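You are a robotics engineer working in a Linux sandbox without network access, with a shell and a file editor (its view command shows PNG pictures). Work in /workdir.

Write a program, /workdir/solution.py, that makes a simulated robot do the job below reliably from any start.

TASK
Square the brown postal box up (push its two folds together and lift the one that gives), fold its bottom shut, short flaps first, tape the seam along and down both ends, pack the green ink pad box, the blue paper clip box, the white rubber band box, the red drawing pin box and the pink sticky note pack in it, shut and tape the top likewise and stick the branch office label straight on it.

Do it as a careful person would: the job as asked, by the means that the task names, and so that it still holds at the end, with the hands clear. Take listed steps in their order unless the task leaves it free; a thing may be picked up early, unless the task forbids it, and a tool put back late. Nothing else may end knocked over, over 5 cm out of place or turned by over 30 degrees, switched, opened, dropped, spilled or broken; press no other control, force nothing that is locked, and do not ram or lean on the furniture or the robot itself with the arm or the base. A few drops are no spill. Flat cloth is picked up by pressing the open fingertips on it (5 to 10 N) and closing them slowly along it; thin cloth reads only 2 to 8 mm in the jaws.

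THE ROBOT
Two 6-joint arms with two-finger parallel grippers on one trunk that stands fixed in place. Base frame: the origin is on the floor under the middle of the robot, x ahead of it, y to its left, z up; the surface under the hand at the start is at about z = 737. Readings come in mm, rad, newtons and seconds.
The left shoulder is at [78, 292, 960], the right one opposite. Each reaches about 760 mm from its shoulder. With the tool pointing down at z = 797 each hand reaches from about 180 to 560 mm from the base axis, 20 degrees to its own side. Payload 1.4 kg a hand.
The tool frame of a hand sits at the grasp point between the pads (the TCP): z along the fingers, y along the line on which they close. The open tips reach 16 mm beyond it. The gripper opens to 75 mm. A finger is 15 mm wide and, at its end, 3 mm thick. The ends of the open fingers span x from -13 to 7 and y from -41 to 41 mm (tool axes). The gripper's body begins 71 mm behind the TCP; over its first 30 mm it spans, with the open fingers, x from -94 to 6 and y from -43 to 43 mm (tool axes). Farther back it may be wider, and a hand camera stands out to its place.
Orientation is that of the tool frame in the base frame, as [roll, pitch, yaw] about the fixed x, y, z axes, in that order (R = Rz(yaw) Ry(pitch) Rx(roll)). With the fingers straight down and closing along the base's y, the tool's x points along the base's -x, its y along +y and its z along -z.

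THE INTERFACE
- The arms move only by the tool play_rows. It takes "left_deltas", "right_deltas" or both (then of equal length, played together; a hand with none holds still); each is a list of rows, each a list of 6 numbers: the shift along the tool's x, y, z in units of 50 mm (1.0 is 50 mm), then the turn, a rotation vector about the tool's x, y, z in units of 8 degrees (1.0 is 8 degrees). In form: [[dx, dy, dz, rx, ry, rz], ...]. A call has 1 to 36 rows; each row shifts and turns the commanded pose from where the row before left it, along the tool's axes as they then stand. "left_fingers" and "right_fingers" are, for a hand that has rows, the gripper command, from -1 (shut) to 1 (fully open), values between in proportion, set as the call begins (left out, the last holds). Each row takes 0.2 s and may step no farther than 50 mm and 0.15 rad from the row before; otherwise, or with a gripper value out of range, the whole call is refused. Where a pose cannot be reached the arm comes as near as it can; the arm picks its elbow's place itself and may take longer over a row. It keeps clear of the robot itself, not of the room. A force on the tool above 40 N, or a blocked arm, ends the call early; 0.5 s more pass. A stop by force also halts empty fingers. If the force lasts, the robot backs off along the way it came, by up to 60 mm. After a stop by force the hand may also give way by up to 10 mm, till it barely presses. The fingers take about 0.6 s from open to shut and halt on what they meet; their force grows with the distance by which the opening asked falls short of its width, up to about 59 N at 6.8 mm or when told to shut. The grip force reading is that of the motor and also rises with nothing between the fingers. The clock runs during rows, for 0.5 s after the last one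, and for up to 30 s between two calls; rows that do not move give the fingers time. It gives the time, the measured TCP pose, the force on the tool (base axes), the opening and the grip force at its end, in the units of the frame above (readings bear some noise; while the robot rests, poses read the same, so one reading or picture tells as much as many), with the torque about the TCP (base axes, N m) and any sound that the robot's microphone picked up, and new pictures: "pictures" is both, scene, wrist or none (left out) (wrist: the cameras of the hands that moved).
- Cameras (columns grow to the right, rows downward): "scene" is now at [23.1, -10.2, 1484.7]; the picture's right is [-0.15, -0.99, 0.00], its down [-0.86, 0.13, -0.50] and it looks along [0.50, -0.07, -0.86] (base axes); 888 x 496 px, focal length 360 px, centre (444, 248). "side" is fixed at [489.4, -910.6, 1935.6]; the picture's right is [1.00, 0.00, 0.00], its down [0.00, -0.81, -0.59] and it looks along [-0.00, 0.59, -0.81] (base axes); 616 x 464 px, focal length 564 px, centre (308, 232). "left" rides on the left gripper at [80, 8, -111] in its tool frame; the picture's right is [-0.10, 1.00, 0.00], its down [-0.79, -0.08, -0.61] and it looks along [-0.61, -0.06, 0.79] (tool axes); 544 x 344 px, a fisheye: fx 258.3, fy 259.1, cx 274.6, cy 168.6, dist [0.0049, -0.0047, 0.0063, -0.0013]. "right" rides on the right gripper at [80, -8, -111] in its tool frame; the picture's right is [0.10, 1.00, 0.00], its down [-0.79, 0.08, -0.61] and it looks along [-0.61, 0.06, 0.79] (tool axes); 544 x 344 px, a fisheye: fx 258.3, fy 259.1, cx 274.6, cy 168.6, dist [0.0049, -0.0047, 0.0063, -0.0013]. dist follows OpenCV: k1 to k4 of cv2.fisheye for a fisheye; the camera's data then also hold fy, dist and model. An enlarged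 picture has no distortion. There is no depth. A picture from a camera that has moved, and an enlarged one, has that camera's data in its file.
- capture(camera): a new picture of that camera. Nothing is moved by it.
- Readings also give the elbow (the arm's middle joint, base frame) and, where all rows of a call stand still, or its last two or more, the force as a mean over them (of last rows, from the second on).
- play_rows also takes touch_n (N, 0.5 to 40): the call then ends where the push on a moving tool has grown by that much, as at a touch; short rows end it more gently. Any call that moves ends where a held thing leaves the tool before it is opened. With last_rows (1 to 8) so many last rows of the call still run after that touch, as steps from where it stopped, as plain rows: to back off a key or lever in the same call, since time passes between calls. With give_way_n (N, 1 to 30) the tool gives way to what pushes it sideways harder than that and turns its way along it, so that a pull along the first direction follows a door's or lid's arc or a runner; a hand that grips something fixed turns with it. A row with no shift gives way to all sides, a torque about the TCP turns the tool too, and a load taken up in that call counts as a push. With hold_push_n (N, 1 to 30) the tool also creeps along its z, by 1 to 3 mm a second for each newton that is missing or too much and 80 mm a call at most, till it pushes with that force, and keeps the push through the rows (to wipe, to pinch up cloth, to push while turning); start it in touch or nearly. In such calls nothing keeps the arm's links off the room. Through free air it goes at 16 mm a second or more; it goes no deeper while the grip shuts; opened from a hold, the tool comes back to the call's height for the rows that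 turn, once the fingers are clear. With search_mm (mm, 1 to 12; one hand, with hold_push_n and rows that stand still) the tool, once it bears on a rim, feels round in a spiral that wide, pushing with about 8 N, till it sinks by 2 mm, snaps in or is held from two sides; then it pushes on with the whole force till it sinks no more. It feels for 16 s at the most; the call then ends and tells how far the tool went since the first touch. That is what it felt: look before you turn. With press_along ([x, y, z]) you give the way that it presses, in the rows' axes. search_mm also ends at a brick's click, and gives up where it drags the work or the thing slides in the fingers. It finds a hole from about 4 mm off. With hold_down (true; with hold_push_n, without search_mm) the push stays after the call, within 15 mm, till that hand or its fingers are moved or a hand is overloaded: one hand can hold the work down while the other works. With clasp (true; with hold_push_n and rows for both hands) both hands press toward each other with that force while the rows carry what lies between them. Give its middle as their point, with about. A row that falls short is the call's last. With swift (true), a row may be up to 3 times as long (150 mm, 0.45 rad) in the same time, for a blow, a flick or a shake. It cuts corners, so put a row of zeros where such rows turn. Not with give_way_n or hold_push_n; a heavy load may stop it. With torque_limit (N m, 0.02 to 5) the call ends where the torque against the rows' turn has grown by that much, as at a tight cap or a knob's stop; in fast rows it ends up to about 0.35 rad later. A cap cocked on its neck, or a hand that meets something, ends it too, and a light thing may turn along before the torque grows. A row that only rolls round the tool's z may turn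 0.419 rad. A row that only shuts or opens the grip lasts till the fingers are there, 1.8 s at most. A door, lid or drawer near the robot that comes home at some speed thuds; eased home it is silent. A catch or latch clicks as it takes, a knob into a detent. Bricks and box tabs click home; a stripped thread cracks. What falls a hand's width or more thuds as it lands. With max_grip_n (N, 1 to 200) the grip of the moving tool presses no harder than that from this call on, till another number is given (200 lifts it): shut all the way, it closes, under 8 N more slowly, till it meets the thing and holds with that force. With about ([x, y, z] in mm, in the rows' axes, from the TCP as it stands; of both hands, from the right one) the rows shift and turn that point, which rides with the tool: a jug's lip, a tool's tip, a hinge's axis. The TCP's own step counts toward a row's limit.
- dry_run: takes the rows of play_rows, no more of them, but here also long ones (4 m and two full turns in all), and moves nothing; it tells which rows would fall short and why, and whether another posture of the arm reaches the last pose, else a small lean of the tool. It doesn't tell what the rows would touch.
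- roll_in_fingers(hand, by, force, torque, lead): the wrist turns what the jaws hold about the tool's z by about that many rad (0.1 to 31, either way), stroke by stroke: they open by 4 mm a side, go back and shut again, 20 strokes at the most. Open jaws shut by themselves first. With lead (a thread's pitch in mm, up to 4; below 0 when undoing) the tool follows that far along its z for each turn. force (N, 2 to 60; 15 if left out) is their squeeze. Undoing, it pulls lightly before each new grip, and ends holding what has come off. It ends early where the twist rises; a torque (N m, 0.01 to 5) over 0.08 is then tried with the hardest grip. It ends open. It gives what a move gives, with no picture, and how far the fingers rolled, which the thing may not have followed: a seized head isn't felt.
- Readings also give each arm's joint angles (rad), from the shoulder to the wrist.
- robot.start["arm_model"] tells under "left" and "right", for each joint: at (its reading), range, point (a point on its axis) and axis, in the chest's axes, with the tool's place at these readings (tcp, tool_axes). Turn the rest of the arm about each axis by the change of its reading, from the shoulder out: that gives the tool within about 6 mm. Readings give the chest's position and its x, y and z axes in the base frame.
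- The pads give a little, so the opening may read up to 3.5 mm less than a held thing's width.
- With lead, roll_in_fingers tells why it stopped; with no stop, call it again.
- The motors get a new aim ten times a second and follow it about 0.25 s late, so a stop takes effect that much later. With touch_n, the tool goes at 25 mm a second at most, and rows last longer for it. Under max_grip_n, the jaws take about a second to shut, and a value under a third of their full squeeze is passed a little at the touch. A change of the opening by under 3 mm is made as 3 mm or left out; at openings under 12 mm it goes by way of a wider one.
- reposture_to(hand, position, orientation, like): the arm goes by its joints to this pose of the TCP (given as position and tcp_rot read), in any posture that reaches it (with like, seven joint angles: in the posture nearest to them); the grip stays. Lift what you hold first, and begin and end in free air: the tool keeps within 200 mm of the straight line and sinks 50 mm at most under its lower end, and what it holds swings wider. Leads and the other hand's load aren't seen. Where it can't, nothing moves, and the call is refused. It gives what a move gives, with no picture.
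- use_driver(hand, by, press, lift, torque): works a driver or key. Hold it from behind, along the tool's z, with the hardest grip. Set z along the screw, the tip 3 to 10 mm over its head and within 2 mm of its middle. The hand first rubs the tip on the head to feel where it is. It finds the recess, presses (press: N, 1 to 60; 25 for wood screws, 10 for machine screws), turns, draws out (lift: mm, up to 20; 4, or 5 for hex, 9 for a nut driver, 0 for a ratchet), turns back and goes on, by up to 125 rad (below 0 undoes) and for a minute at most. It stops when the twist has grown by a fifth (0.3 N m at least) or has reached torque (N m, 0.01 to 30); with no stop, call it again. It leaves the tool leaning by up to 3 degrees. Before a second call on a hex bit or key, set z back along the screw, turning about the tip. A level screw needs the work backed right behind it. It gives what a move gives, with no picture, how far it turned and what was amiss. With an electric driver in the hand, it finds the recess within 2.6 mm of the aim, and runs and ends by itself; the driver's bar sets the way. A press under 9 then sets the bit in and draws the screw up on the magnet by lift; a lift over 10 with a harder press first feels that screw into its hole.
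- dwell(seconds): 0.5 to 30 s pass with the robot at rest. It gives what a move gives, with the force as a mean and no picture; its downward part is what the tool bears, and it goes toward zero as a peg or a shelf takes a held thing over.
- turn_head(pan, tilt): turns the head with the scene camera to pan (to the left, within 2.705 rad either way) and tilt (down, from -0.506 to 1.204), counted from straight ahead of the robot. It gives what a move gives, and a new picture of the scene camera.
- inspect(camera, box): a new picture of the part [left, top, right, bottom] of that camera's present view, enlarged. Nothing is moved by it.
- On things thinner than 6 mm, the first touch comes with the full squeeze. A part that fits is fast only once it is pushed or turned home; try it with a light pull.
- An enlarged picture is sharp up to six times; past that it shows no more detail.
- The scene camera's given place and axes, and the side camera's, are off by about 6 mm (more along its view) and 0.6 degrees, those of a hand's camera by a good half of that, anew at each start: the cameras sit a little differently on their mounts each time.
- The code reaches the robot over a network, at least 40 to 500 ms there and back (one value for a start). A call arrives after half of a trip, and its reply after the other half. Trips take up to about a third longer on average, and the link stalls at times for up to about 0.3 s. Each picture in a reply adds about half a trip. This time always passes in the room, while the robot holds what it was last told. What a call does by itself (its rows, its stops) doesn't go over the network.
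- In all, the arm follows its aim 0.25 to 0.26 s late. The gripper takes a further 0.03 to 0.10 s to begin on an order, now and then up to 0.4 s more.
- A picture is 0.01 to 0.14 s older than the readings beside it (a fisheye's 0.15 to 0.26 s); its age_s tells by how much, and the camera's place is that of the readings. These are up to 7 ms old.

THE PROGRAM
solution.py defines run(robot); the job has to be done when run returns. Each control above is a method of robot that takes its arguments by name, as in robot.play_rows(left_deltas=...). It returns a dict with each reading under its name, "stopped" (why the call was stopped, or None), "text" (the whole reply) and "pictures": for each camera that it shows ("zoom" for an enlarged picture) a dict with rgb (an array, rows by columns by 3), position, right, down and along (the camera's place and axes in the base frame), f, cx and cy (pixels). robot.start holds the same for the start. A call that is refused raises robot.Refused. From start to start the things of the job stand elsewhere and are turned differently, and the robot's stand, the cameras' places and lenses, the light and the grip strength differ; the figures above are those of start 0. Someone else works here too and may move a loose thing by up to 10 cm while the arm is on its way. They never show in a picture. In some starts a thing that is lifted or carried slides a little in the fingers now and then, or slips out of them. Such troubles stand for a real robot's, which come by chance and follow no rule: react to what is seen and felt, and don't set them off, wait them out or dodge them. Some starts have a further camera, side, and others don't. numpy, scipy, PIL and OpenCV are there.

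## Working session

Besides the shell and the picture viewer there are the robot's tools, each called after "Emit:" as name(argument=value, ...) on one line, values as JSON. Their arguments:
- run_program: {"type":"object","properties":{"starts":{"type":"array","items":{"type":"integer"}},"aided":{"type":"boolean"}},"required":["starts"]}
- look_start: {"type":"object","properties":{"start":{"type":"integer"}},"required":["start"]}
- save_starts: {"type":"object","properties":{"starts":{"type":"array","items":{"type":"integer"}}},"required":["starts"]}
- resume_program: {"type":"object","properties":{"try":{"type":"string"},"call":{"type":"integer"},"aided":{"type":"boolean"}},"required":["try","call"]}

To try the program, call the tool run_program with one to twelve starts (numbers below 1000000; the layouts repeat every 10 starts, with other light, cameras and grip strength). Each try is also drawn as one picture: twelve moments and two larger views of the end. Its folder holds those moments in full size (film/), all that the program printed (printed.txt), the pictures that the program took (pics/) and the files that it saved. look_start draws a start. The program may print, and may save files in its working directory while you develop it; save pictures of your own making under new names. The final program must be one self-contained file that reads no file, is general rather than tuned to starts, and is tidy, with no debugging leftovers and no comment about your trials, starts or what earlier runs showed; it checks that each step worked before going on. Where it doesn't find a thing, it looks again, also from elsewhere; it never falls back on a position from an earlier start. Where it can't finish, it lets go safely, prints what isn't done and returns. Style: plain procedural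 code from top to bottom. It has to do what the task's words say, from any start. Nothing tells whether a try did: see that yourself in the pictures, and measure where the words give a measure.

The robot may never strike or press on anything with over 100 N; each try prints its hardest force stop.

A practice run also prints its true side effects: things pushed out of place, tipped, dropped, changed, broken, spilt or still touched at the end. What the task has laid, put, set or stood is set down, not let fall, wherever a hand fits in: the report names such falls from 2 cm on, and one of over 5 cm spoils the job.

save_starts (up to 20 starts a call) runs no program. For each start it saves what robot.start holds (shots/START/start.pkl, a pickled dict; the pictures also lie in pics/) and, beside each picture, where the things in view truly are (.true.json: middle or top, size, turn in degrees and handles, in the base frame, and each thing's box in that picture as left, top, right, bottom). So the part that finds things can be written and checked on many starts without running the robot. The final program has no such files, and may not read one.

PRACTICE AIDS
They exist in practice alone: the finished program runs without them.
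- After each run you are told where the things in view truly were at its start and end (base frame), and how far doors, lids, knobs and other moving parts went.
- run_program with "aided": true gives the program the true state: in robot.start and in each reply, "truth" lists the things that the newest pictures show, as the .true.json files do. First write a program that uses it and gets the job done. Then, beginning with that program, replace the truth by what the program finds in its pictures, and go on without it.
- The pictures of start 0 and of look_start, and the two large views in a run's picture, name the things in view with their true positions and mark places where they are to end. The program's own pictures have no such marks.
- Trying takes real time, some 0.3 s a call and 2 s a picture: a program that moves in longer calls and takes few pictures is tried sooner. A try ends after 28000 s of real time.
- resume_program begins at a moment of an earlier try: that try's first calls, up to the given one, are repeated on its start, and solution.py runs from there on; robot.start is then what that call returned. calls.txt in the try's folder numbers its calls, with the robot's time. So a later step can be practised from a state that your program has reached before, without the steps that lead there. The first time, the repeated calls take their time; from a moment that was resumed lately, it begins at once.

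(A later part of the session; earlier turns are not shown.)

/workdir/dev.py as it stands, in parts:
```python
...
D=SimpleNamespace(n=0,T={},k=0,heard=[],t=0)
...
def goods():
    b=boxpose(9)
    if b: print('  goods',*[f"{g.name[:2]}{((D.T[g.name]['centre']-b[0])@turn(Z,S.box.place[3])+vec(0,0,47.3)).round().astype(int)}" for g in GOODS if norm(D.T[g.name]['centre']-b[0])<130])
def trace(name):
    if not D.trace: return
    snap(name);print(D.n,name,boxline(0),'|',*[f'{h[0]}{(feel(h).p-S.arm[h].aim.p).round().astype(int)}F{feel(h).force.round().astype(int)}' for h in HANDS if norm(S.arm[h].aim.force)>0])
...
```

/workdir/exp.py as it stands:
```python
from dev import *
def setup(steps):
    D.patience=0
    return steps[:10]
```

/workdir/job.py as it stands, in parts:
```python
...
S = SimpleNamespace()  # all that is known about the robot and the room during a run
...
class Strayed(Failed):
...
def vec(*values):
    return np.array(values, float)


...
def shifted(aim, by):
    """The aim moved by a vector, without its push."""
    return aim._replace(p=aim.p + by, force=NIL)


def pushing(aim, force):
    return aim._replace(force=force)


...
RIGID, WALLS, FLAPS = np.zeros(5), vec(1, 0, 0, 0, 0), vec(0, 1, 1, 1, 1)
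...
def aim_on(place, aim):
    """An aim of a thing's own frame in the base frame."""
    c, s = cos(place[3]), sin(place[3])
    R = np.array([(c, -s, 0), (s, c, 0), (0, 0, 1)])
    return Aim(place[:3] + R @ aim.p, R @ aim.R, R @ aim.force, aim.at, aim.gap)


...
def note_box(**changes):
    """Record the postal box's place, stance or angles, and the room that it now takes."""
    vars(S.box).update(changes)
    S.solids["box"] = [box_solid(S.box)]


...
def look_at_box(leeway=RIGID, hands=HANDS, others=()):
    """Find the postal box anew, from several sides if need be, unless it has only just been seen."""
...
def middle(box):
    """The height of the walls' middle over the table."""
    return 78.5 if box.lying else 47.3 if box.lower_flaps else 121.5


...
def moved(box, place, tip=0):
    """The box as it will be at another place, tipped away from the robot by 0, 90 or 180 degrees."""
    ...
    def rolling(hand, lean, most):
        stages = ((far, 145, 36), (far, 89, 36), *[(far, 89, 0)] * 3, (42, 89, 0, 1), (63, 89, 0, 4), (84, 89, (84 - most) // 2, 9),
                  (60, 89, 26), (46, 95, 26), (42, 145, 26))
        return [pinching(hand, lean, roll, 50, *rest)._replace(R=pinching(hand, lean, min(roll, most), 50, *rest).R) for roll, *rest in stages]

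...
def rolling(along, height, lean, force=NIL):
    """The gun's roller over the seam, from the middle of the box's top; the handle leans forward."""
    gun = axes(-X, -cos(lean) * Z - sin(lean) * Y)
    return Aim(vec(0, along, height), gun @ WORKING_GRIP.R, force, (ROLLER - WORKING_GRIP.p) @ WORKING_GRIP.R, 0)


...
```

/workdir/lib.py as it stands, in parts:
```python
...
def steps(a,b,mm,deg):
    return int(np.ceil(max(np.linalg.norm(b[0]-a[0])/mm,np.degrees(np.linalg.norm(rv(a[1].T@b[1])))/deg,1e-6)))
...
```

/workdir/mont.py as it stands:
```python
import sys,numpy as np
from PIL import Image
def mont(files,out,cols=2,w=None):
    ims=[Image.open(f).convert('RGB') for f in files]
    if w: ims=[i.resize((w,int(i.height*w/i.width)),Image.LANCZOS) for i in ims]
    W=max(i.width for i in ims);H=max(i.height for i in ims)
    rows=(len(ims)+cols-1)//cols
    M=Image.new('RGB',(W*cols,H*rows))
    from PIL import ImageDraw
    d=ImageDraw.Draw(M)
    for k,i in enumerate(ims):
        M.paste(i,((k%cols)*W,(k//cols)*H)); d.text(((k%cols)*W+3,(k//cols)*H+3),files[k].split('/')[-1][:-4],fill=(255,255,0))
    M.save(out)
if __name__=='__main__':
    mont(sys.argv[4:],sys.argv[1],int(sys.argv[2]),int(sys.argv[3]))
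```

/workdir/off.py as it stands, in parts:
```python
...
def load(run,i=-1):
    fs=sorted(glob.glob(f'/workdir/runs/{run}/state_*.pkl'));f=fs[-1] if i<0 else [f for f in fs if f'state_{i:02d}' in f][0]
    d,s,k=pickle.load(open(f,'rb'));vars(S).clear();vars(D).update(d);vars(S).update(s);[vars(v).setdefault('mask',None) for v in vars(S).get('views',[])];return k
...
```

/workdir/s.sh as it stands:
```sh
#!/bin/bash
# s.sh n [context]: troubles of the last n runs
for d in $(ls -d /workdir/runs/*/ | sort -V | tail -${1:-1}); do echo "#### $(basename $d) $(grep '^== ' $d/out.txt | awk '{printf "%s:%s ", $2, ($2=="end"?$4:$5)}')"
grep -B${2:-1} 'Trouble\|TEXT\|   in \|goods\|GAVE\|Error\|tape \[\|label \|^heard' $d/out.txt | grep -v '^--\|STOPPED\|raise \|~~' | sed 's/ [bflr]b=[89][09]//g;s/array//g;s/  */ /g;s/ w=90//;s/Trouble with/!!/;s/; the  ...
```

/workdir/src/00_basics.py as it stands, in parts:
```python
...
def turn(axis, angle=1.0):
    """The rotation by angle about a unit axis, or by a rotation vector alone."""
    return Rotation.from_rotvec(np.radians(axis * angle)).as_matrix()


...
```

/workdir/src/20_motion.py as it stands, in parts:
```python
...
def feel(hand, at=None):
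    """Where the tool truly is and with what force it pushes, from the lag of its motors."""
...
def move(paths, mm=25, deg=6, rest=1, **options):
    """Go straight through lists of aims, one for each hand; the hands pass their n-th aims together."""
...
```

View /workdir/v/a.png

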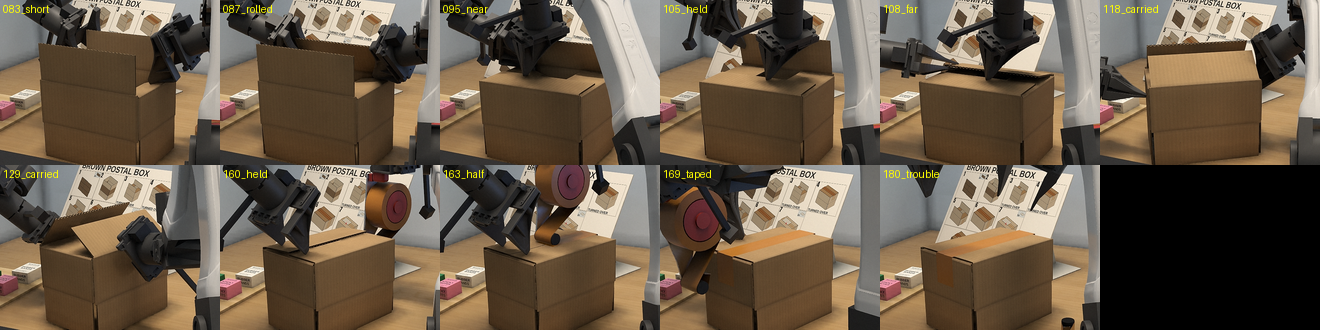

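```bash
cd /workdir && tail -8 runs/092_start3/out.txt | cut -c1-300; ls runs/092_start3/pics | tail -14; cat src/40_camera.py
```

```text
163 half [-9.1  1.8  1.7] yaw-0.1 w=89 bb=90 fb=90 lb=90 rb=90 | l[-1  7 -2]F[  0  -1 -22] r[ 7 -4 -3]F[-1  0 -3]
169 taped [-1.7  1.9  1.7] yaw+0.1 w=89 bb=90 fb=90 lb=90 rb=90 | l[-7 -9  5]F[  0   0 -21]
   box [481  73  70  90  69  75  90  90] moved [1 0 0] q 0.33  179    true [-2.5  2.8  1.8] yaw+0.3 w=89 bb=90 fb=90 lb=90 rb=90
Trouble with taping the bottom: the tape does not hold the seam from end to end.
179   in tape_seam
180 trouble [-2.5  2.8  1.8] yaw+0.3 w=89 bb=90 fb=90 lb=90 rb=90 |
ENOUGH Error
heard 161:rrrr 162:r 167:rrrr 168:snap
197_zoom.json
197_zoom.png
200_zoom.json
200_zoom.png
207_zoom.json
207_zoom.png
217_left.json
217_left.png
217_right.json
217_right.png
218_zoom.json
218_zoom.png
219_zoom.json
219_zoom.png
# ---------------------------------------------------------------- pictures

CAMERA_SEAT = vec(80, 0, -111)


def view_of(picture, camera):
    """A picture with its lens and its place as read; a hand's picture also keeps the arm's posture."""
    view = SimpleNamespace(camera=camera, rgb=picture["rgb"], mask=None, centre=vec(picture["cx"], picture["cy"]),
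                           focal=vec(picture["f"], picture.get("fy", picture["f"])),
                           bend=picture["dist"] if picture.get("model") == "fisheye" else None)
    view.seat = vec(*picture["position"]), axes(vec(*picture["along"]), vec(*picture["right"]))
    view.covers = [cover(hand, S.arm[hand].q[None]) for hand in HANDS]
    if camera in HANDS:
        arm, (p, R) = S.arm[camera], read_pose(camera)
        view.seat = (view.seat[0] - p) @ R, R.T @ view.seat[1]
        view.meant, q = posture(camera, arm.q), read_joints(camera)
        view.q = q + sag(camera, q, arm.heading, torques(view.meant, arm.aim.p, arm.aim.force) + load_torques(camera, view.meant))
    place_view(view, S.arm[camera].error if camera in HANDS else S.scene_error)
    return view


def place_view(view, error):
    """Work out where a picture was truly taken from."""
    p, R = view.seat[0] + error[1, :3], turn(error[1, 3:]) @ view.seat[1]
    if view.camera in HANDS:
        view.tool = posture(view.camera, view.q + error[0], error)
        p, R = view.tool.p + view.tool.R @ p, view.tool.R @ R
    view.p, view.R = p, R


def fisheye_stretch(view, angle):
    return 1 + sum(k * angle ** (2 * i + 2) for i, k in enumerate(view.bend))


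def project(view, points):
    """The pixels at which points show."""
    local = (points - view.p) @ view.R
    if view.bend is None:
        scale = 1 / np.maximum(local[..., 2], 1e-3)
    else:
        aside = norm(local[..., :2]) + 1e-9
        angle = np.minimum(np.arctan2(aside, local[..., 2]), 1.7)
        scale = angle * fisheye_stretch(view, angle) / aside
    return view.centre + view.focal * local[..., :2] * scale[..., None]


def sight(view, pixels):
    """The unit rays through pixels, in the camera's own axes."""
    flat = (pixels - view.centre) / view.focal
    depth = np.ones(flat.shape[:-1])
    if view.bend is not None:
        angle = radius = norm(flat) + 1e-9
        for _ in range(4):
            angle = radius / fisheye_stretch(view, angle)
        depth = radius / np.tan(angle)
    return unit(np.concatenate([flat, depth[..., None]], -1))


def sample(image, pixels):
    """The image's values at a two-dimensional array of pixels."""
    return cv2.remap(image, pixels.clip(-9, 9999).astype(np.float32), None, cv2.INTER_LINEAR)


def close_up(camera, point, radius):
    """A new, enlarged picture of what lies round a point."""
    whole = S.view[camera]
    size = vec(*whole.rgb.shape[1::-1])
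    half = size / 2 * min(1, 2 * whole.focal[0] * radius / norm(point - whole.p) / size[1])
    middle = np.clip(project(whole, point), half, size - half)
    reply = S.robot.inspect(camera=camera, box=[int(value) for value in np.r_[middle - half, middle + half]])
    return view_of(reply["pictures"]["zoom"], camera)


def looking_at(point, reach, heading, dip, roll):
    """The aim that shows a point clear of the fingers, seen along a heading and dip, the camera on the side roll."""
    ray = cos(dip) * level(heading) - sin(dip) * Z
    return Aim(point - reach * ray, axes(ray, level(roll)) @ turn(Y, 20), at=CAMERA_SEAT)


def resting(hand):
    pose = posture(hand, vec(-8 - 8 * SIDE[hand], -35, 125, 50, 90, 0))
    return Aim(pose.p, pose.R, at=NIL)


def look_from(goals):
    """Take the hands to these aims, an idle one out of the way, and return their pictures from there."""
    travel({**{hand: resting(hand) for hand in HANDS if not S.arm[hand].load}, **goals}, rest=4, pictures="wrist")
    for hand in goals:
        S.view[hand] = view_of(S.reply["pictures"][hand], hand)
    return [S.view[hand] for hand in goals]
```

```bash
cd /workdir && cat src/50_fit.py src/75_pack.py src/80_label.py
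```

```text
# ---------------------------------------------------------------- fitting shapes to the edges in pictures

DIRECTIONS = 12
SPREADS = (7, 3, 0)  # pixels by which an edge may be missed, from the rough search to the fine one


def arm_mask(view):
    """Which pixels show an arm, or nothing."""
    if view.mask is not None:
        return view.mask
    height, width = view.rgb.shape[:2]
    rays = sight(view, np.mgrid[2:width:4, 2:height:4].T - 0.5) @ view.R.T
    mask = np.zeros(rays.shape[:2], bool)
    for hand, (centres, radii) in zip(HANDS, view.covers):
        if hand == view.camera:
            centres = (centres - view.meant.p) @ view.meant.R @ view.tool.R.T + view.tool.p
        reach = norm(centres[0] - view.p)
        apart = reach > radii + 25
        mask |= (rays @ unit(centres[0, apart] - view.p).T > np.sqrt(1 - ((radii + 3) / reach)[apart] ** 2)).any(-1)
    rim = cv2.dilate(cv2.erode((view.rgb.max(-1) < 4).astype(np.uint8), np.ones((5, 5))), np.ones((15, 15)))
    view.mask = (cv2.resize(mask.astype(np.uint8), (width, height)) | rim) > 0
    return view.mask


def edge_maps(view):
    """For each spread and direction, how much each pixel speaks for an edge (above 0) or against one."""
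    tone = cv2.GaussianBlur(np.log(view.rgb + np.float32(15)), (0, 0), 1.1)
    slope = {order: cv2.Sobel(tone, -1, *order, scale=sum(order) / 8) for order in ((1, 0), (0, 1), (2, 0), (1, 1), (0, 2))}
    steps = []
    for angle in np.arange(DIRECTIONS) * 180 / DIRECTIONS:
        c, s, (v, u) = float(cos(angle)), float(sin(angle)), np.mgrid[-5:6, -5:6]
        streak = np.exp(-(u * c + v * s) ** 2 / 30 - (v * c - u * s) ** 2 / 0.5)
        step = cv2.filter2D(slope[0, 1] * c - slope[1, 0] * s, -1, streak)
        line = cv2.filter2D(slope[0, 2] * c * c - slope[1, 1] * 2 * c * s + slope[2, 0] * s * s, -1, streak)
        steps.append(np.sqrt(cv2.transform(step * step + 2.5 * line * line, np.ones((1, 3)))))
    peak = cv2.dilate(np.max(steps, 0), np.ones((5, 5))) + 1e-6
    shown = ~arm_mask(view)
    grain = 2 * np.percentile(peak[shown], 35) if shown.any() else 1
    clear = (np.array(steps) / peak) ** 3 * peak**2 / (peak**2 + grain**2) * shown
    maps = []
    for spread in SPREADS:
        disc = cv2.getStructuringElement(cv2.MORPH_ELLIPSE, (spread + 1 + spread % 2,) * 2)
        layers = np.array([cv2.GaussianBlur(cv2.dilate(layer, disc), (0, 0), 0.5 + spread / 3) for layer in clear])
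        maps.append(((layers - cv2.blur(layers.mean(0), (31, 31)) - 0.1) * shown).astype(np.float32))
    return maps


def placed(faces, values):
    """Shapes set down at the x, y, z and yaw that begin each row of values."""
    turns = turn(Z, values[:, 3:4]).transpose(0, 2, 1)
    return (faces.reshape(len(faces), -1, 3) @ turns + values[:, None, :3]).reshape(len(values), *faces.shape[1:])


def hidden(view, points, faces):
    """Which points lie behind one of the rectangular faces."""
    sides = faces[:, [1, 3]] - faces[:, :1]
    normal = unit(np.cross(sides[:, 0], sides[:, 1]))
    rays = unit(points - view.p)[..., None, :]
    depth = dot(faces[:, 0] - view.p, normal) / (dot(rays, normal) + 1e-9)
    shares = dot((view.p + rays * depth[..., None] - faces[:, 0])[..., None, :], sides) / dot(sides, sides)
    return ((abs(shares - 0.5) < 0.52).all(-1) & (depth > 0) & (depth < norm(points - view.p)[..., None] - 8)).any(-1)


def edge_support(views, maps, shape, around, count):
    """A measure of how well the edges of a shape, as far as they show at the values around, lie on the pictures' edges."""
    shares = ((np.arange(count) + 0.5) / count)[:, None]

    def edges(values):
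        faces = placed(shape(values[:, 4:]), values)
        return faces, faces.reshape(len(faces), -1, 1, 3), (np.roll(faces, 1, 2) - faces).reshape(len(faces), -1, 1, 3)

    faces, starts, runs = edges(around[None])
    points = (starts + runs * shares)[0]
    weights = [~hidden(view, points, faces[0]) * norm(runs[0]) for view in views]

    def support(values):
        _, starts, runs = edges(values)
        total = seen = 0
        for view, layers, weight in zip(views, maps, weights):
            used = weight.any(1)
            pixels = project(view, starts[:, used] + runs[:, used] * shares)
            layer = np.round(azimuth(np.gradient(pixels, axis=2)) * DIRECTIONS / 180) % DIRECTIONS
            inside = (pixels[..., 1] > 0) & (pixels[..., 1] < layers.shape[1] - 1)
            pixels[..., 1] += layer * layers.shape[1]
            marks = sample(layers.reshape(-1, layers.shape[2]), pixels.reshape(len(values), -1, 2)) * inside.reshape(len(values), -1)
            total, seen = total + marks @ weight[used].ravel(), seen + (marks != 0) @ weight[used].ravel()
        return total / count, total / (seen + 100 * count)

    return support


# The support is summed over all edges that should show, and the quality is its mean.
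Fit = namedtuple("Fit", "values support quality")


def fit(views, shape, guess, leeway, tries=6000):
    """The values (x, y, z, yaw, then the shape's own) within guess +- leeway that fit best, and how well they fit."""
    random = np.random.default_rng(0)
    maps = list(zip(*[edge_maps(view) for view in views]))
    stride = np.minimum(leeway / 2, np.r_[6, 6, 4, 3, [8] * (len(guess) - 4)])
    pool = guess + leeway * random.uniform(-1, 1, (tries, len(guess))) * random.choice([0.15, 0.4, 1, 1], (tries, 1))
    pool = pool[np.argsort(-edge_support(views, maps[0], shape, guess, 4)(pool)[0])]
    results = []
    while len(pool) and len(results) < 6:
        values, sway = pool[0], stride
        pool = pool[(abs(pool - values)[:, :4] > 2 * stride[:4] + 1).any(1)]
        for spread in (0, 1, 2):
            support = edge_support(views, maps[spread], shape, values, 5 + 2 * spread)
            for _ in range(4):
                trials = np.clip(values + sway * random.normal(size=(70, len(guess))), guess - leeway, guess + leeway)
                elite = trials[np.argsort(-support(trials)[0])[:8]]
                values, sway = elite.mean(0), (sway + elite.std(0)) / 2
        results.append(Fit(values, *np.ravel(support(values[None]))))
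    return max(results, key=lambda result: result.support)
# ---------------------------------------------------------------- packing
# The hand is nearly as long as the box, so its slant settles where along the box it sets a thing down.

FLOOR, PACKED_END = 7.5, -99
Slot = namedtuple("Slot", "slants across right_end bottom")


def size_of(good):
    _, _, length, width, _, height = good.blocks[0]
    return length, width, height


def packing_order():
    """The goods and their slots: two at the box's right end, the two nearest in its middle, and the last on top."""
    by_distance = sorted(GOODS, key=lambda good: norm(S.place[good.name][:3] - SHOULDER["left"]))
    first, second, last = sorted(by_distance[2:], key=size_of)
    slanting = (35, 41)
    ends = [(first, Slot(slanting, -33, PACKED_END, FLOOR)), (second, Slot(slanting, 33, PACKED_END, FLOOR))]
    middles = [(good, Slot(range(0, int((80 - size_of(other)[0]) / 1.7), 3), slot.across, PACKED_END + size_of(other)[0] + 9, FLOOR))
               for good, (other, slot) in zip(by_distance[1::-1], ends)]
    return ends + middles + [(last, Slot(slanting, 26, PACKED_END, FLOOR + size_of(second)[2]))]


def plan_packing(box, good, slot):
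    """The way down into a slot; the choice is the grip that goes with it."""
    length, width, height = size_of(good)
    touching = [other.name for other in GOODS] + ["box", "table"]

    def plan(slant):
        along = max(-6 - 1.7 * slant, -62)
        grip = Aim(vec(min(slot.right_end - along, -13) + length / 2, 0, max(21, height - 5)), pointing(0, 90 - slant), NIL, NIL, width + 20)
        way = [Aim(vec(slot.across * share, along, z), turn(Y, -slot.across / 4) @ pointing(-90, 90 - lean), NIL, NIL, 0) for share, z, lean
               in ((0.5, 215, max(slant, 25)), (0.7, 110, max(slant, 6)), (0.8, 75, slant), (1, slot.bottom + grip.p[2], slant))]
        pick, put = rate({"left": [aim_on(S.place[good.name], grip)]}, touching), rate(paths_on(box.place, {"left": way}), touching, grip)
        centres, radii = cover("left", joints_for("left", pick.paths["left"])[0], [grip.gap])
        return put._replace(ease=min(put.ease + 3, pick.ease + 9, (distance(box_solid(box), centres) - radii).min()))
    return easiest(map(plan, slot.slants))


def plan_all_packing(box):
    return Plan(min(plan_packing(box, good, slot).ease for good, slot in S.packing), {})


def holds(hand, width):
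    return abs(gap(hand) - width) < 6


def pack_next():
    good, slot = S.packing[0]
    width = size_of(good)[1]
    look_at_box(8 * FLAPS, hands=("left",))
    bring_box(azimuth(S.home), plan_all_packing, enough=0)
    _, paths, grip = plan_packing(S.box, good, slot)
    aim = reach_for(good, "left", grip, 65 * Z)
    move({"left": [over(aim, 30), aim]}, mm=15)
    settle("left")
    fingers("left", 0, rows=5, max_grip_n=22)
    print("   gap", gap("left"))  # DEV
    if not holds("left", width):
        move({"left": [aim, over(aim)]})
        raise Failed(f"the fingers missed the {good.name}")
    S.arm["left"].load = Load(good, grip, 0.6, -grip.p @ grip.R, np.array([np.r_[(15 * Z - grip.p) @ grip.R, 30]]))
    del S.solids[good.name]
    move({"left": [over(S.arm["left"].aim, 70)]}, mm=15, rest=0)
    travel(starts(paths))
    move(part(paths, 1, 3), mm=12)
    settle("left")
    goal = paths["left"][-1]
    move({"left": [over(goal, 4), pushing(goal, -1.5 * Z)]}, mm=7)
    print("   down", grip.p, feel("left").p - goal.p, feel("left").force)  # DEV
    trace("in")  # DEV
    if astray("left") > 25 or not holds("left", width):
        raise Failed(f"the {good.name} did not go into the box")
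    S.arm["left"].load = None
    del S.packing[0]
    move({"left": [opened(goal, width + 8)]}, rest=2, max_grip_n=200)
    move({"left": [opened(aim, width + 8) for aim in [over(goal, 22)] + paths["left"][-2::-1]]}, mm=14, rest=0)
# ---------------------------------------------------------------- labelling

def plan_labelling(box):
    def plan(heading, dip, roll):
        grip = Aim(vec(-39, 0, 75), pointing(heading, dip, roll), NIL, TIP, 30)
        pick = [shifted(grip, -45 * X), grip, shifted(grip, 110 * Z)]
        put = [Aim(vec(-36, -75, 98 + rise), turn(Z, 90) @ grip.R, NIL, TIP, 0) for rise in (80, 0)]
        return Plan(min(rate(paths_on(S.place[LABEL.name], {"right": pick}), (LABEL.name,)).ease,
                        rate(paths_on(box.place, {"right": put}), ("box",)).ease), {}, (heading, dip, roll))
    return easiest(itertools.starmap(plan, by_preference((0, -20, -40, 20), (15, 25, 35), (90, -90))))


def stick_label():
    bring_box(azimuth(S.home), plan_labelling)
```

```bash
cd /workdir && ./ed <<'EOF'
sub('70','''    trace("taped")  # DEV
    note_box(angles=90 * (WALLS + FLAPS))
''','''    trace("taped")  # DEV
    ajar = moved(S.box, S.box.place)
    note_box(angles=90 * (WALLS + FLAPS))
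''')
sub('70','look_at_box(vec(0, 45, 45, 0, 0))','look_at_box(vec(0, 6, 6, 0, 0), others=[ajar])')
EOF
cat > full.py <<'EOF'
from dev import *
def setup(steps):
    D.patience=2;f=steps[16]
    def crease_top(): goods();f[1](*f[2:])
    steps[16]=(f[0],crease_top)
    return steps
EOF
cp full.py exp.py; python3 - <<'EOF'
import json
for f in ['shots/3/pics/000_scene.true.json']:
    j=json.load(open(f))
    for t in (j if isinstance(j,list) else j['things']):
        if 'label' in t['name'] or 'feed' in t['name'] or t['name'] in('brown postal box','brown postal box inside'): print(t)
EOF
```

```text
{'name': 'brown postal box inside', 'top': [455.0, 153.0, 828.0], 'size': [208.0, 138.0], 'yaw': -102.0}
{'name': 'branch office label', 'centre': [406.0, -366.0, 825.0], 'size': [76.0, 114.0, 0.0], 'yaw': -100.0, 'tilt': 0, 'foot_top_z': [824.0, 826.0], 'box': [417, 399, 480, 442]}
```

Emit:
run_program(starts=[3,6], aided=true)

```text
start 3: the program ran to its end; ended at 1386 s after 497 calls; force stops 0; side effects: none; picture: runs/093_start3/film.png
truly, at the start (base frame, mm): green ink pad box middle [517.0, 435.0, 769.0], turned -92.0 degrees; brown postal box inside top [455.0, 153.0, 828.0], turned -102.0 degrees; blue paper clip box middle [407.0, 438.0, 771.0], turned -92.0 degrees; white rubber band box middle [582.0, 343.0, 773.0], turned -92.0 degrees; red drawing pin box middle [400.0, 348.0, 772.0], turned -92.0 degrees; pink sticky note pack middle [488.0, 345.0, 774.0], turned -92.0 degrees; branch office label middle [406.0, -366.0, 825.0], turned -100.0 degrees; brown postal box back bottom flap middle [381.0, 16.0, 761.0], turned to 0.0 degrees (shut 90.0, open 0.0); brown postal box right bottom flap middle [377.0, -19.0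, 754.0], turned to -0.0 degrees (shut 90.0, open 0.0); brown postal box back wall middle [463.0, -2.0, 761.0], turned to 178.0 degrees (shut 90.0, open 0.0); brown postal box right wall middle [455.0, -36.0, 754.0], turned to 2.0 degrees (shut 90.0, open 0.0); brown postal box front bottom flap middle [412.0, 163.0, 752.0], turned to 0.0 degrees (shut 90.0, open 0.0); brown postal box left bottom flap middle [423.0, 196.0, 758.0], turned to 0.0 degrees (shut 90.0, open 0.0); brown postal box left wall middle [501.0, 179.0, 758.0], turned to 2.0 degrees (shut 90.0, open 0.0); brown postal box back top flap middle [545.0, -19.0, 761.0], turned to 0.0 degrees (shut 90.0, open 0.0); brown postal box right top flap middle [534.0, -52.0, 754.0], turned to -0.0 degrees (shut 90.0, open 0.0)
truly, at the end (base frame, mm): brown postal box middle [560.0, 83.0, 797.0], turned -82.0 degrees; green ink pad box middle [518.0, 23.0, 798.0], turned -173.0 degrees; brown postal box inside top [484.0, 73.0, 758.0], turned -82.0 degrees; blue paper clip box middle [451.0, 68.0, 768.0], turned -172.0 degrees; white rubber band box middle [527.0, 19.0, 772.0], turned -171.0 degrees; red drawing pin box middle [515.0, 93.0, 770.0], turned -172.0 degrees; pink sticky note pack middle [460.0, 3.0, 773.0], turned -172.0 degrees; branch office label middle [502.0, -378.0, 825.0], turned -149.0 degrees; brown postal box back top flap middle [446.0, 67.0, 843.0], turned to 90.2 degrees (shut 90.0, open 0.0); brown postal box right top flap middle [494.0, -1.0, 839.0], turned to 89.9 degrees (shut 90.0, open 0.0); brown postal box left top flap middle [475.0, 145.0, 839.0], turned to 89.9 degrees (shut 90.0, open 0.0); brown postal box back wall middle [408.0, 62.0, 797.0], turned to 90.5 degrees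 (shut 90.0, open 0.0); brown postal box front top flap middle [523.0, 78.0, 843.0], turned to 89.7 degrees (shut 90.0, open 0.0); brown postal box right wall middle [499.0, -39.0, 797.0], turned to 89.5 degrees (shut 90.0, open 0.0); brown postal box left wall middle [469.0, 183.0, 797.0], turned to 89.5 degrees (shut 90.0, open 0.0); brown postal box back bottom flap middle [446.0, 67.0, 752.0], turned to 90.0 degrees (shut 90.0, open 0.0)
truly, parts that move: brown postal box back bottom flap turns from 90 (shut) to 0 (open) degrees: 0 at the start, -14.2 to 90.3 on the way, 90 at the end; brown postal box right bottom flap turns from 90 (shut) to 0 (open) degrees: -0 at the start, -0 to 109.2 on the way, 89.7 at the end; brown postal box back wall turns from 90 (shut) to 0 (open) degrees: 178 at the start, 45 to 178 on the way, 90.5 at the end; brown postal box right wall turns from 90 (shut) to 0 (open) degrees: 2 at the start, 2 to 135 on the way, 89.5 at the end; brown postal box front bottom flap turns from 90 (shut) to 0 (open) degrees: 0 at the start, -1.3 to 90.3 on the way, 90 at the end; brown postal box left bottom flap turns from 90 (shut) to 0 (open) degrees: 0 at the start, 0 to 110.4 on the way, 89.7 at the end; brown postal box left wall turns from 90 (shut) to 0 (open) degrees: 2 at the start, 2 to 135 on the way, 89.5 at the end; brown postal box back top flap turns from 90 (shut) to 0 (open) degrees: 0 at the start, -1.8 to 90.3 on the way, 90.2 at the end

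start 6: the program ran to its end; ended at 684 s after 256 calls; force stops 0; side effects: none; picture: runs/093_start6/film.png
truly, at the start (base frame, mm): brown postal box middle [453.0, 29.0, 744.0], turned -87.0 degrees; green ink pad box middle [482.0, 236.0, 761.0], turned 87.0 degrees; brown postal box inside top [413.0, 27.0, 820.0], turned -87.0 degrees; blue paper clip box middle [592.0, 231.0, 763.0], turned 87.0 degrees; white rubber band box middle [418.0, 329.0, 765.0], turned 87.0 degrees; red drawing pin box middle [600.0, 320.0, 764.0], turned 87.0 degrees; pink sticky note pack middle [512.0, 324.0, 766.0], turned 87.0 degrees; branch office label middle [492.0, -503.0, 817.0], turned -90.0 degrees; brown postal box back bottom flap middle [377.0, -125.0, 753.0], turned to 0.0 degrees (shut 90.0, open 0.0); brown postal box right bottom flap middle [383.0, -160.0, 746.0], turned to -0.0 degrees (shut 90.0, open 0.0); goods board middle [506.0, 280.0, 746.0], turned 87.0 degrees; brown postal box front bottom flap middle [369.0, 25.0, 744.0], turned to 0.0 degrees (shut 90.0, open 0.0); brown postal box left bottom flap middle [371.0, 60.0, 750.0], turned to 0.0 degrees (shut 90.0, open 0.0); brown postal box back wall middle [461.0, -120.0, 753.0], turned to 178.0 degrees (shut 90.0, open 0.0); brown postal box right wall middle [463.0, -156.0, 746.0], turned to 2.0 degrees (shut 90.0, open 0.0); brown postal box left wall middle [451.0, 64.0, 750.0], turned to 2.0 degrees (shut 90.0, open 0.0)
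truly, at the end (base frame, mm): brown postal box middle [525.0, -26.0, 789.0], turned -75.0 degrees; green ink pad box middle [482.0, 236.0, 761.0], turned 87.0 degrees; brown postal box inside top [450.0, -45.0, 750.0], turned -75.0 degrees; blue paper clip box middle [592.0, 231.0, 763.0], turned 87.0 degrees; white rubber band box middle [418.0, 329.0, 765.0], turned 87.0 degrees; red drawing pin box middle [600.0, 320.0, 764.0], turned 87.0 degrees; pink sticky note pack middle [512.0, 324.0, 766.0], turned 87.0 degrees; branch office label middle [492.0, -503.0, 817.0], turned -90.0 degrees; brown postal box back top flap middle [376.0, -62.0, 873.0], turned to 0.5 degrees (shut 90.0, open 0.0); brown postal box left top flap middle [422.0, 64.0, 869.0], turned to -0.0 degrees (shut 90.0, open 0.0); brown postal box right top flap middle [478.0, -152.0, 869.0], turned to 0.0 degrees (shut 90.0, open 0.0); brown postal box back wall middle [375.0, -62.0, 789.0], turned to 89.3 degrees (shut 90.0, open 0.0); brown postal box left wall middle [422.0, 64.0, 789.0], turned to 90.7 degrees (shut 90.0, open 0.0); brown postal box front top flap middle [524.0, -26.0, 873.0], turned to 1.4 degrees (shut 90.0, open 0.0); brown postal box right wall middle [478.0, -152.0, 789.0], turned to 90.7 degrees (shut 90.0, open 0.0); brown postal box left bottom flap middle [431.0, 27.0, 747.0], turned to 89.9 degrees (shut 90.0, open 0.0)
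truly, parts that move: brown postal box back bottom flap turns from 90 (shut) to 0 (open) degrees: 0 at the start, -13.4 to 90.3 on the way, 90.2 at the end; brown postal box right bottom flap turns from 90 (shut) to 0 (open) degrees: -0 at the start, -0 to 109.4 on the way, 89.9 at the end; brown postal box front bottom flap turns from 90 (shut) to 0 (open) degrees: 0 at the start, -0.9 to 90.3 on the way, 90.2 at the end; brown postal box left bottom flap turns from 90 (shut) to 0 (open) degrees: 0 at the start, 0 to 109.6 on the way, 89.9 at the end; brown postal box back wall turns from 90 (shut) to 0 (open) degrees: 178 at the start, 45 to 178 on the way, 89.3 at the end; brown postal box right wall turns from 90 (shut) to 0 (open) degrees: 2 at the start, 2 to 135 on the way, 90.7 at the end; brown postal box left wall turns from 90 (shut) to 0 (open) degrees: 2 at the start, 2 to 135 on the way, 90.7 at the end; brown postal box back top flap turns from 90 (shut) to 0 (open) degrees: 0 at the start, -0.7 to 2.1 on the way, 0.5 at the end
```

```bash
cd /workdir && ./s.sh 2
```

```text
#### 093_start3 0:0 1:14 2:40 3:50 4:64 5:79 6:99 7:111 8:132 10:233 11:233 12:250 13:269 14:288 15:306 16:324 17:349 18:363 19:383 20:395 21:415 23:463 end:496 
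 box [485 81 72 90 89 87 90 90] moved [0 0 0] q 0.28 180 true [-1.3 2.8 1.7] yaw+0.3 w=89
 tape [0 0 1] 1.0 1.4 tape [0 1 0] 1.0 1.5== 9 overturn call 181 t 533.6
== 16 crease_top call 324 t 898.4
 goods gr[ 25 -54 48] bl[-33 0 18] wh[ 34 -59 22] re[33 16 20] pi[-34 -66 23]
 box [478 96 72 90 86 89 90 90] moved [0 0 0] q 0.29 447 true [-2. 3.2 1.9] yaw+0.2 w=89 bt=90 ft=89 lt=89 rt=89
 tape [0 1 0] 1.0 1.2== 22 put_gun_home call 448 t 1258.3
 find tape [ 464.7 -207.6 750. -1.8] m 0.66 q 0.34
== 23 stick_label call 463 t 1297.9
== end call 496 t 1385.5
heard 163:rrrr 164:r 169:rrr 170:snap 429:rrsnaprrr 430:r 435:rrrsnapr 436:rsnap
#### 093_start6 0:0 1:14 2:38 3:48 4:62 5:76 6:96 7:108 8:118 10:235 
 box [454 -44 51 90 88 90 90 90] moved [-2 -1 -1] q 0.29 165 true [ 3.5 -2.9 2.3] yaw+0.6
 tape [0 0 1] 0.4 0.0 tape [0 0 1] 0.5 0.1 tape [0 1 0] 1.0 1.3!! taping the bottom: the tape does not hold the seam from end to end.
166 in tape_seam
 box [457 -45 51 90 86 87 90 90] moved [ 3 -2 0] q 0.31 OTHER 203 true [ 2.9 -3.2 2.3] yaw+0.7
 tape [0 0 1] 1.0 1.3 tape [0 0 1] 1.0 1.4 tape [0 1 0] 1.0 1.3== 9 overturn call 204 t 548.6
 box [448 -46 9 90 0 0 0 0] moved [ 56 -14 13] q 0.34 243 true [ 3.4 -1.4 2.3] yaw+0.3
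!! setting it for packing: the box did not come along.
243 in set_for_packing bring_box carry
 box [446 -44 14 90 0 0 0 0] moved [ 55 -12 19] q 0.33 255 true [ 3.7 -1.8 2.3] yaw+0.4
!! setting it for packing: the box did not come along.
255 in set_for_packing bring_box carry
256 trouble [ 3.7 -1.9 2.4] yaw+0.4 |
ENOUGH Error
heard 148:r 153:snaprr 154:snap 185:rrr 186:r 188:r 191:rrr 192:snap
```

```bash
cd /workdir && python3 mont.py v/a.png 5 300 runs/093_start6/1[456]*_*.png runs/093_start6/2[3-5]*_c*.png runs/093_start3/4[2-4]*_*.png; python3 -c "
from PIL import Image
import glob
print(sorted(glob.glob('runs/093_start3/film/*'))[-3:])"; grep -A12 '^== 10' runs/093_start6/out.txt | cut -c1-200
```

```text
['runs/093_start3/film/09_1032s.png', 'runs/093_start3/film/10_1216s.png', 'runs/093_start3/film/11_1386s.png']
== 10 set_for_packing call 235 t 633.2
   box [449 -49   3  90   0   0   0   0] moved [ 0 -3  0] q 0.29  238    true [4.  1.8 2.3] yaw+0.4 w=90 lb=89 rb=89
   span 16.6240 carried [ 2.8 -1.9  2.3] yaw+6.8 w=90 lb=89 rb=89 | l[-7  5 -8]F[ 6 -8 -1] r[ 4 -5  4]F[-4  7 -1]
   box [448 -46   9  90   0   0   0   0] moved [ 56 -14  13] q 0.34  243    true [ 3.4 -1.4  2.3] yaw+0.3 w=90 lb=89 rb=89
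Trouble with setting it for packing: the box did not come along.
243   in set_for_packing bring_box carry
244 trouble [ 3.4 -1.4  2.4] yaw+0.3 w=90 lb=89 |
   box [447 -47   9  90   0   0   0   0] moved [-1  0  0] q 0.31  248    true [ 4.  -1.1  2.4] yaw+0.3 w=90 lb=89
   box [448 -48   9  90   0   0   0   0] moved [ 1 -1  1] q 0.29  250    true [3.8 0.2 2.3] yaw-0.4 w=90 lb=89 rb=89
   span 17.6252 carried [4.8 0.2 2.3] yaw+6.8 w=90 lb=89 rb=89 | l[-6  7 -9]F[ 6 -8 -1] r[ 3 -6 -5]F[-5  7  0]
   box [446 -44  14  90   0   0   0   0] moved [ 55 -12  19] q 0.33  255    true [ 3.7 -1.8  2.3] yaw+0.4 w=90 lb=89 rb=89
Trouble with setting it for packing: the box did not come along.
255   in set_for_packing bring_box carry
```

View /workdir/v/a.png

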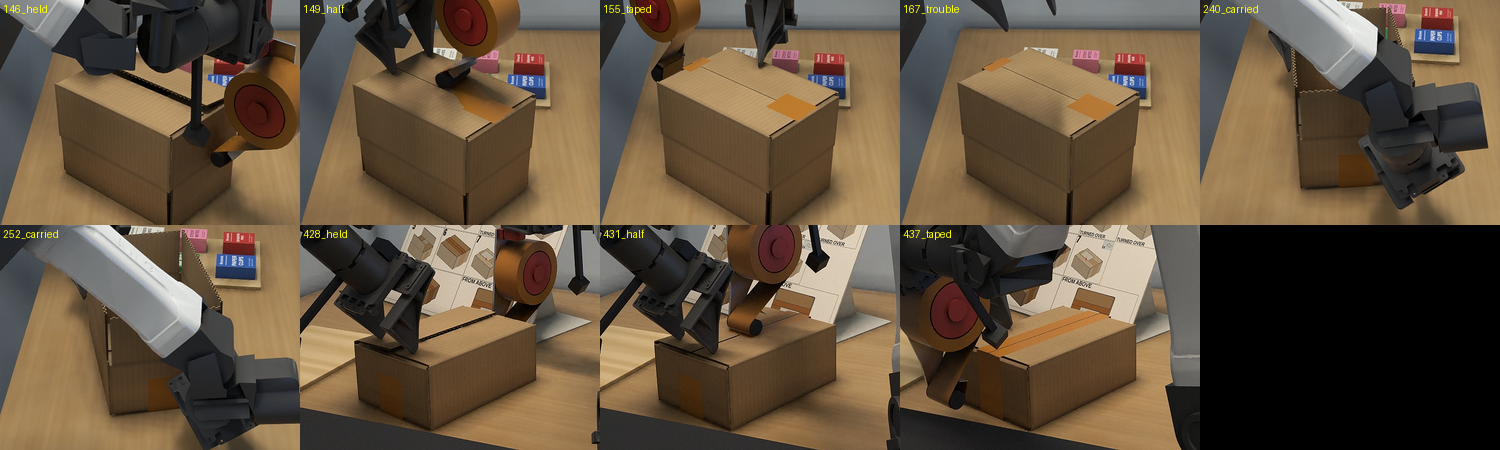

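```bash
cd /workdir && sed -n '/^== 8/,/== 9/p' runs/093_start6/out.txt | sed 's/ [bflr]b=[89][09]//g;s/  */ /g' | cut -c1-150; grep 'held\|half\|taped' runs/093_start3/out.txt | tail -3| sed 's/ [bflr][bt]=[89][09]//g;s/  */ /g'; sed -n '147,156p' runs/093_start6/calls.txt | cut -c1-200; ls runs/093_start6/pics | grep right.png | tr '\n' ' '
```

```text
== 8 tape_seam call 118 t 315.0
 find tape [ 440.1 -336.7 741.3 3. ] m 0.66 q 0.34
 stays [-0.6 0.3 -0.9 -0.9] q 0.37
 gun gap 21.8
 box [456 -42 52 88 49 38 81 89] moved [0 0 0] q 0.34 135 true [ 2.6 -1.1 2.3] yaw+0.5 w=89 bb=38 fb=51 lb=87 rb=86
 find tape [ 383.6 -427.4 740.9 42.4] m 0.73 q 0.26
 stays [-0.2 -2. -2.7 0.3] q 0.31
 gun gap 21.8
146 held [-0.5 -1. 2.3] yaw+0.5 w=89 bb=81 | l[ 6 12 -2]F[ 0 -2 -22]
149 half [-6. -2.3 2.3] yaw-0.9 w=90 | l[ 4 9 -4]F[ -1 -1 -21] r[ 9 -1 0]F[-3 -3 -1]
155 taped [ 1.5 -2.4 2.3] yaw-0.9 w=90 | l[-9 -4 5]F[ 1 0 -20]
 box [454 -44 51 90 88 90 90 90] moved [-2 -1 -1] q 0.29 165 true [ 3.5 -2.9 2.3] yaw+0.6 w=90
 tape [0 0 1] 0.4 0.0 tape [0 0 1] 0.5 0.1 tape [0 1 0] 1.0 1.3Trouble with taping the bottom: the tape does not hold the seam from end to end.
166 in tape_seam
167 trouble [ 3.5 -2.9 2.3] yaw+0.5 w=90 |
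 box [454 -44 51 90 89 90 90 90] moved [0 0 0] q 0.29 171 true [ 3.8 -2.9 2.3] yaw+0.5 w=90
 find tape [ 388.1 -424.2 741.1 42.3] m 0.71 q 0.25
 stays [-0.2 -1.8 -2.9 0.2] q 0.31
 gun gap 21.8
184 held [ 2.7 -3. 2.3] yaw+0.5 w=90 | l[-15 9 -4]F[ 4 -4 -27]
187 half [ 2.2 -3.3 2.3] yaw+0.5 w=90 | l[-15 9 -4]F[ 4 -3 -27] r[ 4 -2 -1]F[-1 0 -4]
193 taped [ 4.1 -6.8 2.4] yaw+0.8 w=90 | l[-7 -5 3]F[ 1 0 -21]
 box [457 -45 51 90 86 87 90 90] moved [ 3 -2 0] q 0.31 OTHER 203 true [ 2.9 -3.2 2.3] yaw+0.7 w=90
 tape [0 0 1] 1.0 1.3 tape [0 0 1] 1.0 1.4 tape [0 1 0] 1.0 1.3== 9 overturn call 204 t 548.6
431 half [-2.2 2.7 1.8] yaw+0.5 w=89 | l[-7 12 -2]F[ 4 -3 -27] r[ 9 0 -4]F[-1 -1 -3]
437 taped [-2.2 2.8 2. ] yaw+0.5 w=89 | l[-12 -9 5]F[ 1 1 -21]
484 STOPPED stopped in row 6 (right hand): the held thing left the tool; the commanded pose is now the measured one
147 385.1 s play_rows
148 386.8 s play_rows
149 386.9 s inspect
150 389.4 s play_rows
151 392.2 s play_rows
152 394.6 s play_rows
153 402.4 s play_rows
154 406.1 s play_rows
155 406.2 s inspect
156 408.6 s play_rows
000_right.png 001_right.png 002_right.png 004_right.png 005_right.png 007_right.png 008_right.png 012_right.png 013_right.png 015_right.png 016_right.png 018_right.png 019_right.png 021_right.png 024_right.png 050_right.png 053_right.png 064_right.png 066_right.png 081_right.png 083_right.png 097_right.png 100_right.png 121_right.png 123_right.png 135_right.png 137_right.png 146_right.png 149_right.png 151_right.png 164_right.png 166_right.png 169_right.png 198_right.png 200_right.png 205_right.png 207_right.png 209_right.png 240_right.png 242_right.png 243_right.png 245_right.png 254_right.png 256_right.png 265_right.png 267_right.png 276_right.png 278_right.png 283_right.png 289_right.png 291_right.png 296_right.png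 
```

```bash
cd /workdir && cat > exp.py <<'EOF'
from dev import *
def setup(steps):
    D.patience=0
    def tr(name):
        if name!='held': return
        trace(name)
        top=S.box.place+vec(0,0,middle(S.box)+47.3,0)
        A=lambda along,h,x,F=0: aim_on(top,pushing(shifted(rolling(along,h,10),x*X),-F*Z))
        move({'right':[aim_on(top,rolling(-142,40,5)),A(-100,35,0)]},mm=12)
        for s,a in((1,-100),(-1,-50)):
            for x in(34,28,22,16,10,4,-2):
                n=len(D.heard)
                move({'right':[A(a,28,s*x),A(a,12,s*x),A(a,12,s*x,8),A(a+30,12,s*x,8)]},mm=7,rest=2)
                f=feel('right');print('x',s*x,'felt',(f.p-top[:3])@turn(Z,top[3]),f.force@turn(Z,top[3]),D.heard[n:])
                ok='rip' in str(D.heard[n:])
                if ok: trace('stuck');print(D.T.get('red tape gun'))
                move({'right':[A(a+30,12,s*x),A(a+30,28,s*x)]},mm=7)
                if ok: break
        raise SystemError
    job.trace=tr
    return steps[:9]
EOF
```

```text
(no output)
```

Emit:
resume_program(try="093_start6", call=118, aided=true)

```text
start 6: the program ran to its end; ended at 429 s after 47 calls; force stops 0; side effects: post carton back bottom is still touched; post carton front bottom is still touched; post gun is still touched; picture: runs/094_start6/film.png
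truly, at the start (base frame, mm): brown postal box middle [453.0, 29.0, 744.0], turned -87.0 degrees; green ink pad box middle [482.0, 236.0, 761.0], turned 87.0 degrees; brown postal box inside top [413.0, 27.0, 820.0], turned -87.0 degrees; blue paper clip box middle [592.0, 231.0, 763.0], turned 87.0 degrees; white rubber band box middle [418.0, 329.0, 765.0], turned 87.0 degrees; red drawing pin box middle [600.0, 320.0, 764.0], turned 87.0 degrees; pink sticky note pack middle [512.0, 324.0, 766.0], turned 87.0 degrees; branch office label middle [492.0, -503.0, 817.0], turned -90.0 degrees; brown postal box back bottom flap middle [377.0, -125.0, 753.0], turned to 0.0 degrees (shut 90.0, open 0.0); brown postal box right bottom flap middle [383.0, -160.0, 746.0], turned to -0.0 degrees (shut 90.0, open 0.0); goods board middle [506.0, 280.0, 746.0], turned 87.0 degrees; brown postal box front bottom flap middle [369.0, 25.0, 744.0], turned to 0.0 degrees (shut 90.0, open 0.0); brown postal box left bottom flap middle [371.0, 60.0, 750.0], turned to 0.0 degrees (shut 90.0, open 0.0); brown postal box back wall middle [461.0, -120.0, 753.0], turned to 178.0 degrees (shut 90.0, open 0.0); brown postal box right wall middle [463.0, -156.0, 746.0], turned to 2.0 degrees (shut 90.0, open 0.0); brown postal box left wall middle [451.0, 64.0, 750.0], turned to 2.0 degrees (shut 90.0, open 0.0)
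truly, at the end (base frame, mm): brown postal box middle [409.0, -107.0, 863.0], turned -37.0 degrees; green ink pad box middle [482.0, 236.0, 761.0], turned 87.0 degrees; brown postal box inside top [456.0, -46.0, 903.0], turned -37.0 degrees; blue paper clip box middle [592.0, 231.0, 763.0], turned 87.0 degrees; white rubber band box middle [418.0, 329.0, 765.0], turned 87.0 degrees; red drawing pin box middle [600.0, 320.0, 764.0], turned 87.0 degrees; pink sticky note pack middle [512.0, 324.0, 766.0], turned 87.0 degrees; branch office label middle [492.0, -503.0, 817.0], turned -90.0 degrees; brown postal box left bottom flap middle [397.0, -2.0, 905.0], turned to 90.0 degrees (shut 90.0, open 0.0); brown postal box left wall middle [367.0, 22.0, 863.0], turned to 89.4 degrees (shut 90.0, open 0.0); red tape gun middle [481.0, -91.0, 1082.0], turned -16.0 degrees; brown postal box back bottom flap middle [480.0, -16.0, 909.0], turned to 90.3 degrees (shut 90.0, open 0.0); brown postal box front bottom flap middle [432.0, -76.0, 909.0], turned to 90.3 degrees (shut 90.0, open 0.0); brown postal box back wall middle [503.0, 15.0, 863.0], turned to 90.6 degrees (shut 90.0, open 0.0); brown postal box left top flap middle [367.0, 22.0, 783.0], turned to -0.0 degrees (shut 90.0, open 0.0); brown postal box right bottom flap middle [515.0, -90.0, 905.0], turned to 90.0 degrees (shut 90.0, open 0.0)
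truly, parts that move: brown postal box back bottom flap turns from 90 (shut) to 0 (open) degrees: 0 at the start, -13.4 to 90.3 on the way, 90.3 at the end; brown postal box right bottom flap turns from 90 (shut) to 0 (open) degrees: -0 at the start, -0 to 109.4 on the way, 90 at the end; brown postal box front bottom flap turns from 90 (shut) to 0 (open) degrees: 0 at the start, -0.9 to 90.3 on the way, 90.3 at the end; brown postal box left bottom flap turns from 90 (shut) to 0 (open) degrees: 0 at the start, 0 to 109.6 on the way, 90 at the end; brown postal box back wall turns from 90 (shut) to 0 (open) degrees: 178 at the start, 45 to 178 on the way, 90.6 at the end; brown postal box right wall turns from 90 (shut) to 0 (open) degrees: 2 at the start, 2 to 135 on the way, 89.3 at the end; brown postal box left wall turns from 90 (shut) to 0 (open) degrees: 2 at the start, 2 to 135 on the way, 89.4 at the end; brown postal box back top flap turns from 90 (shut) to 0 (open) degrees: 0 at the start, 0 to 0.6 on the way, 0.1 at the end
```

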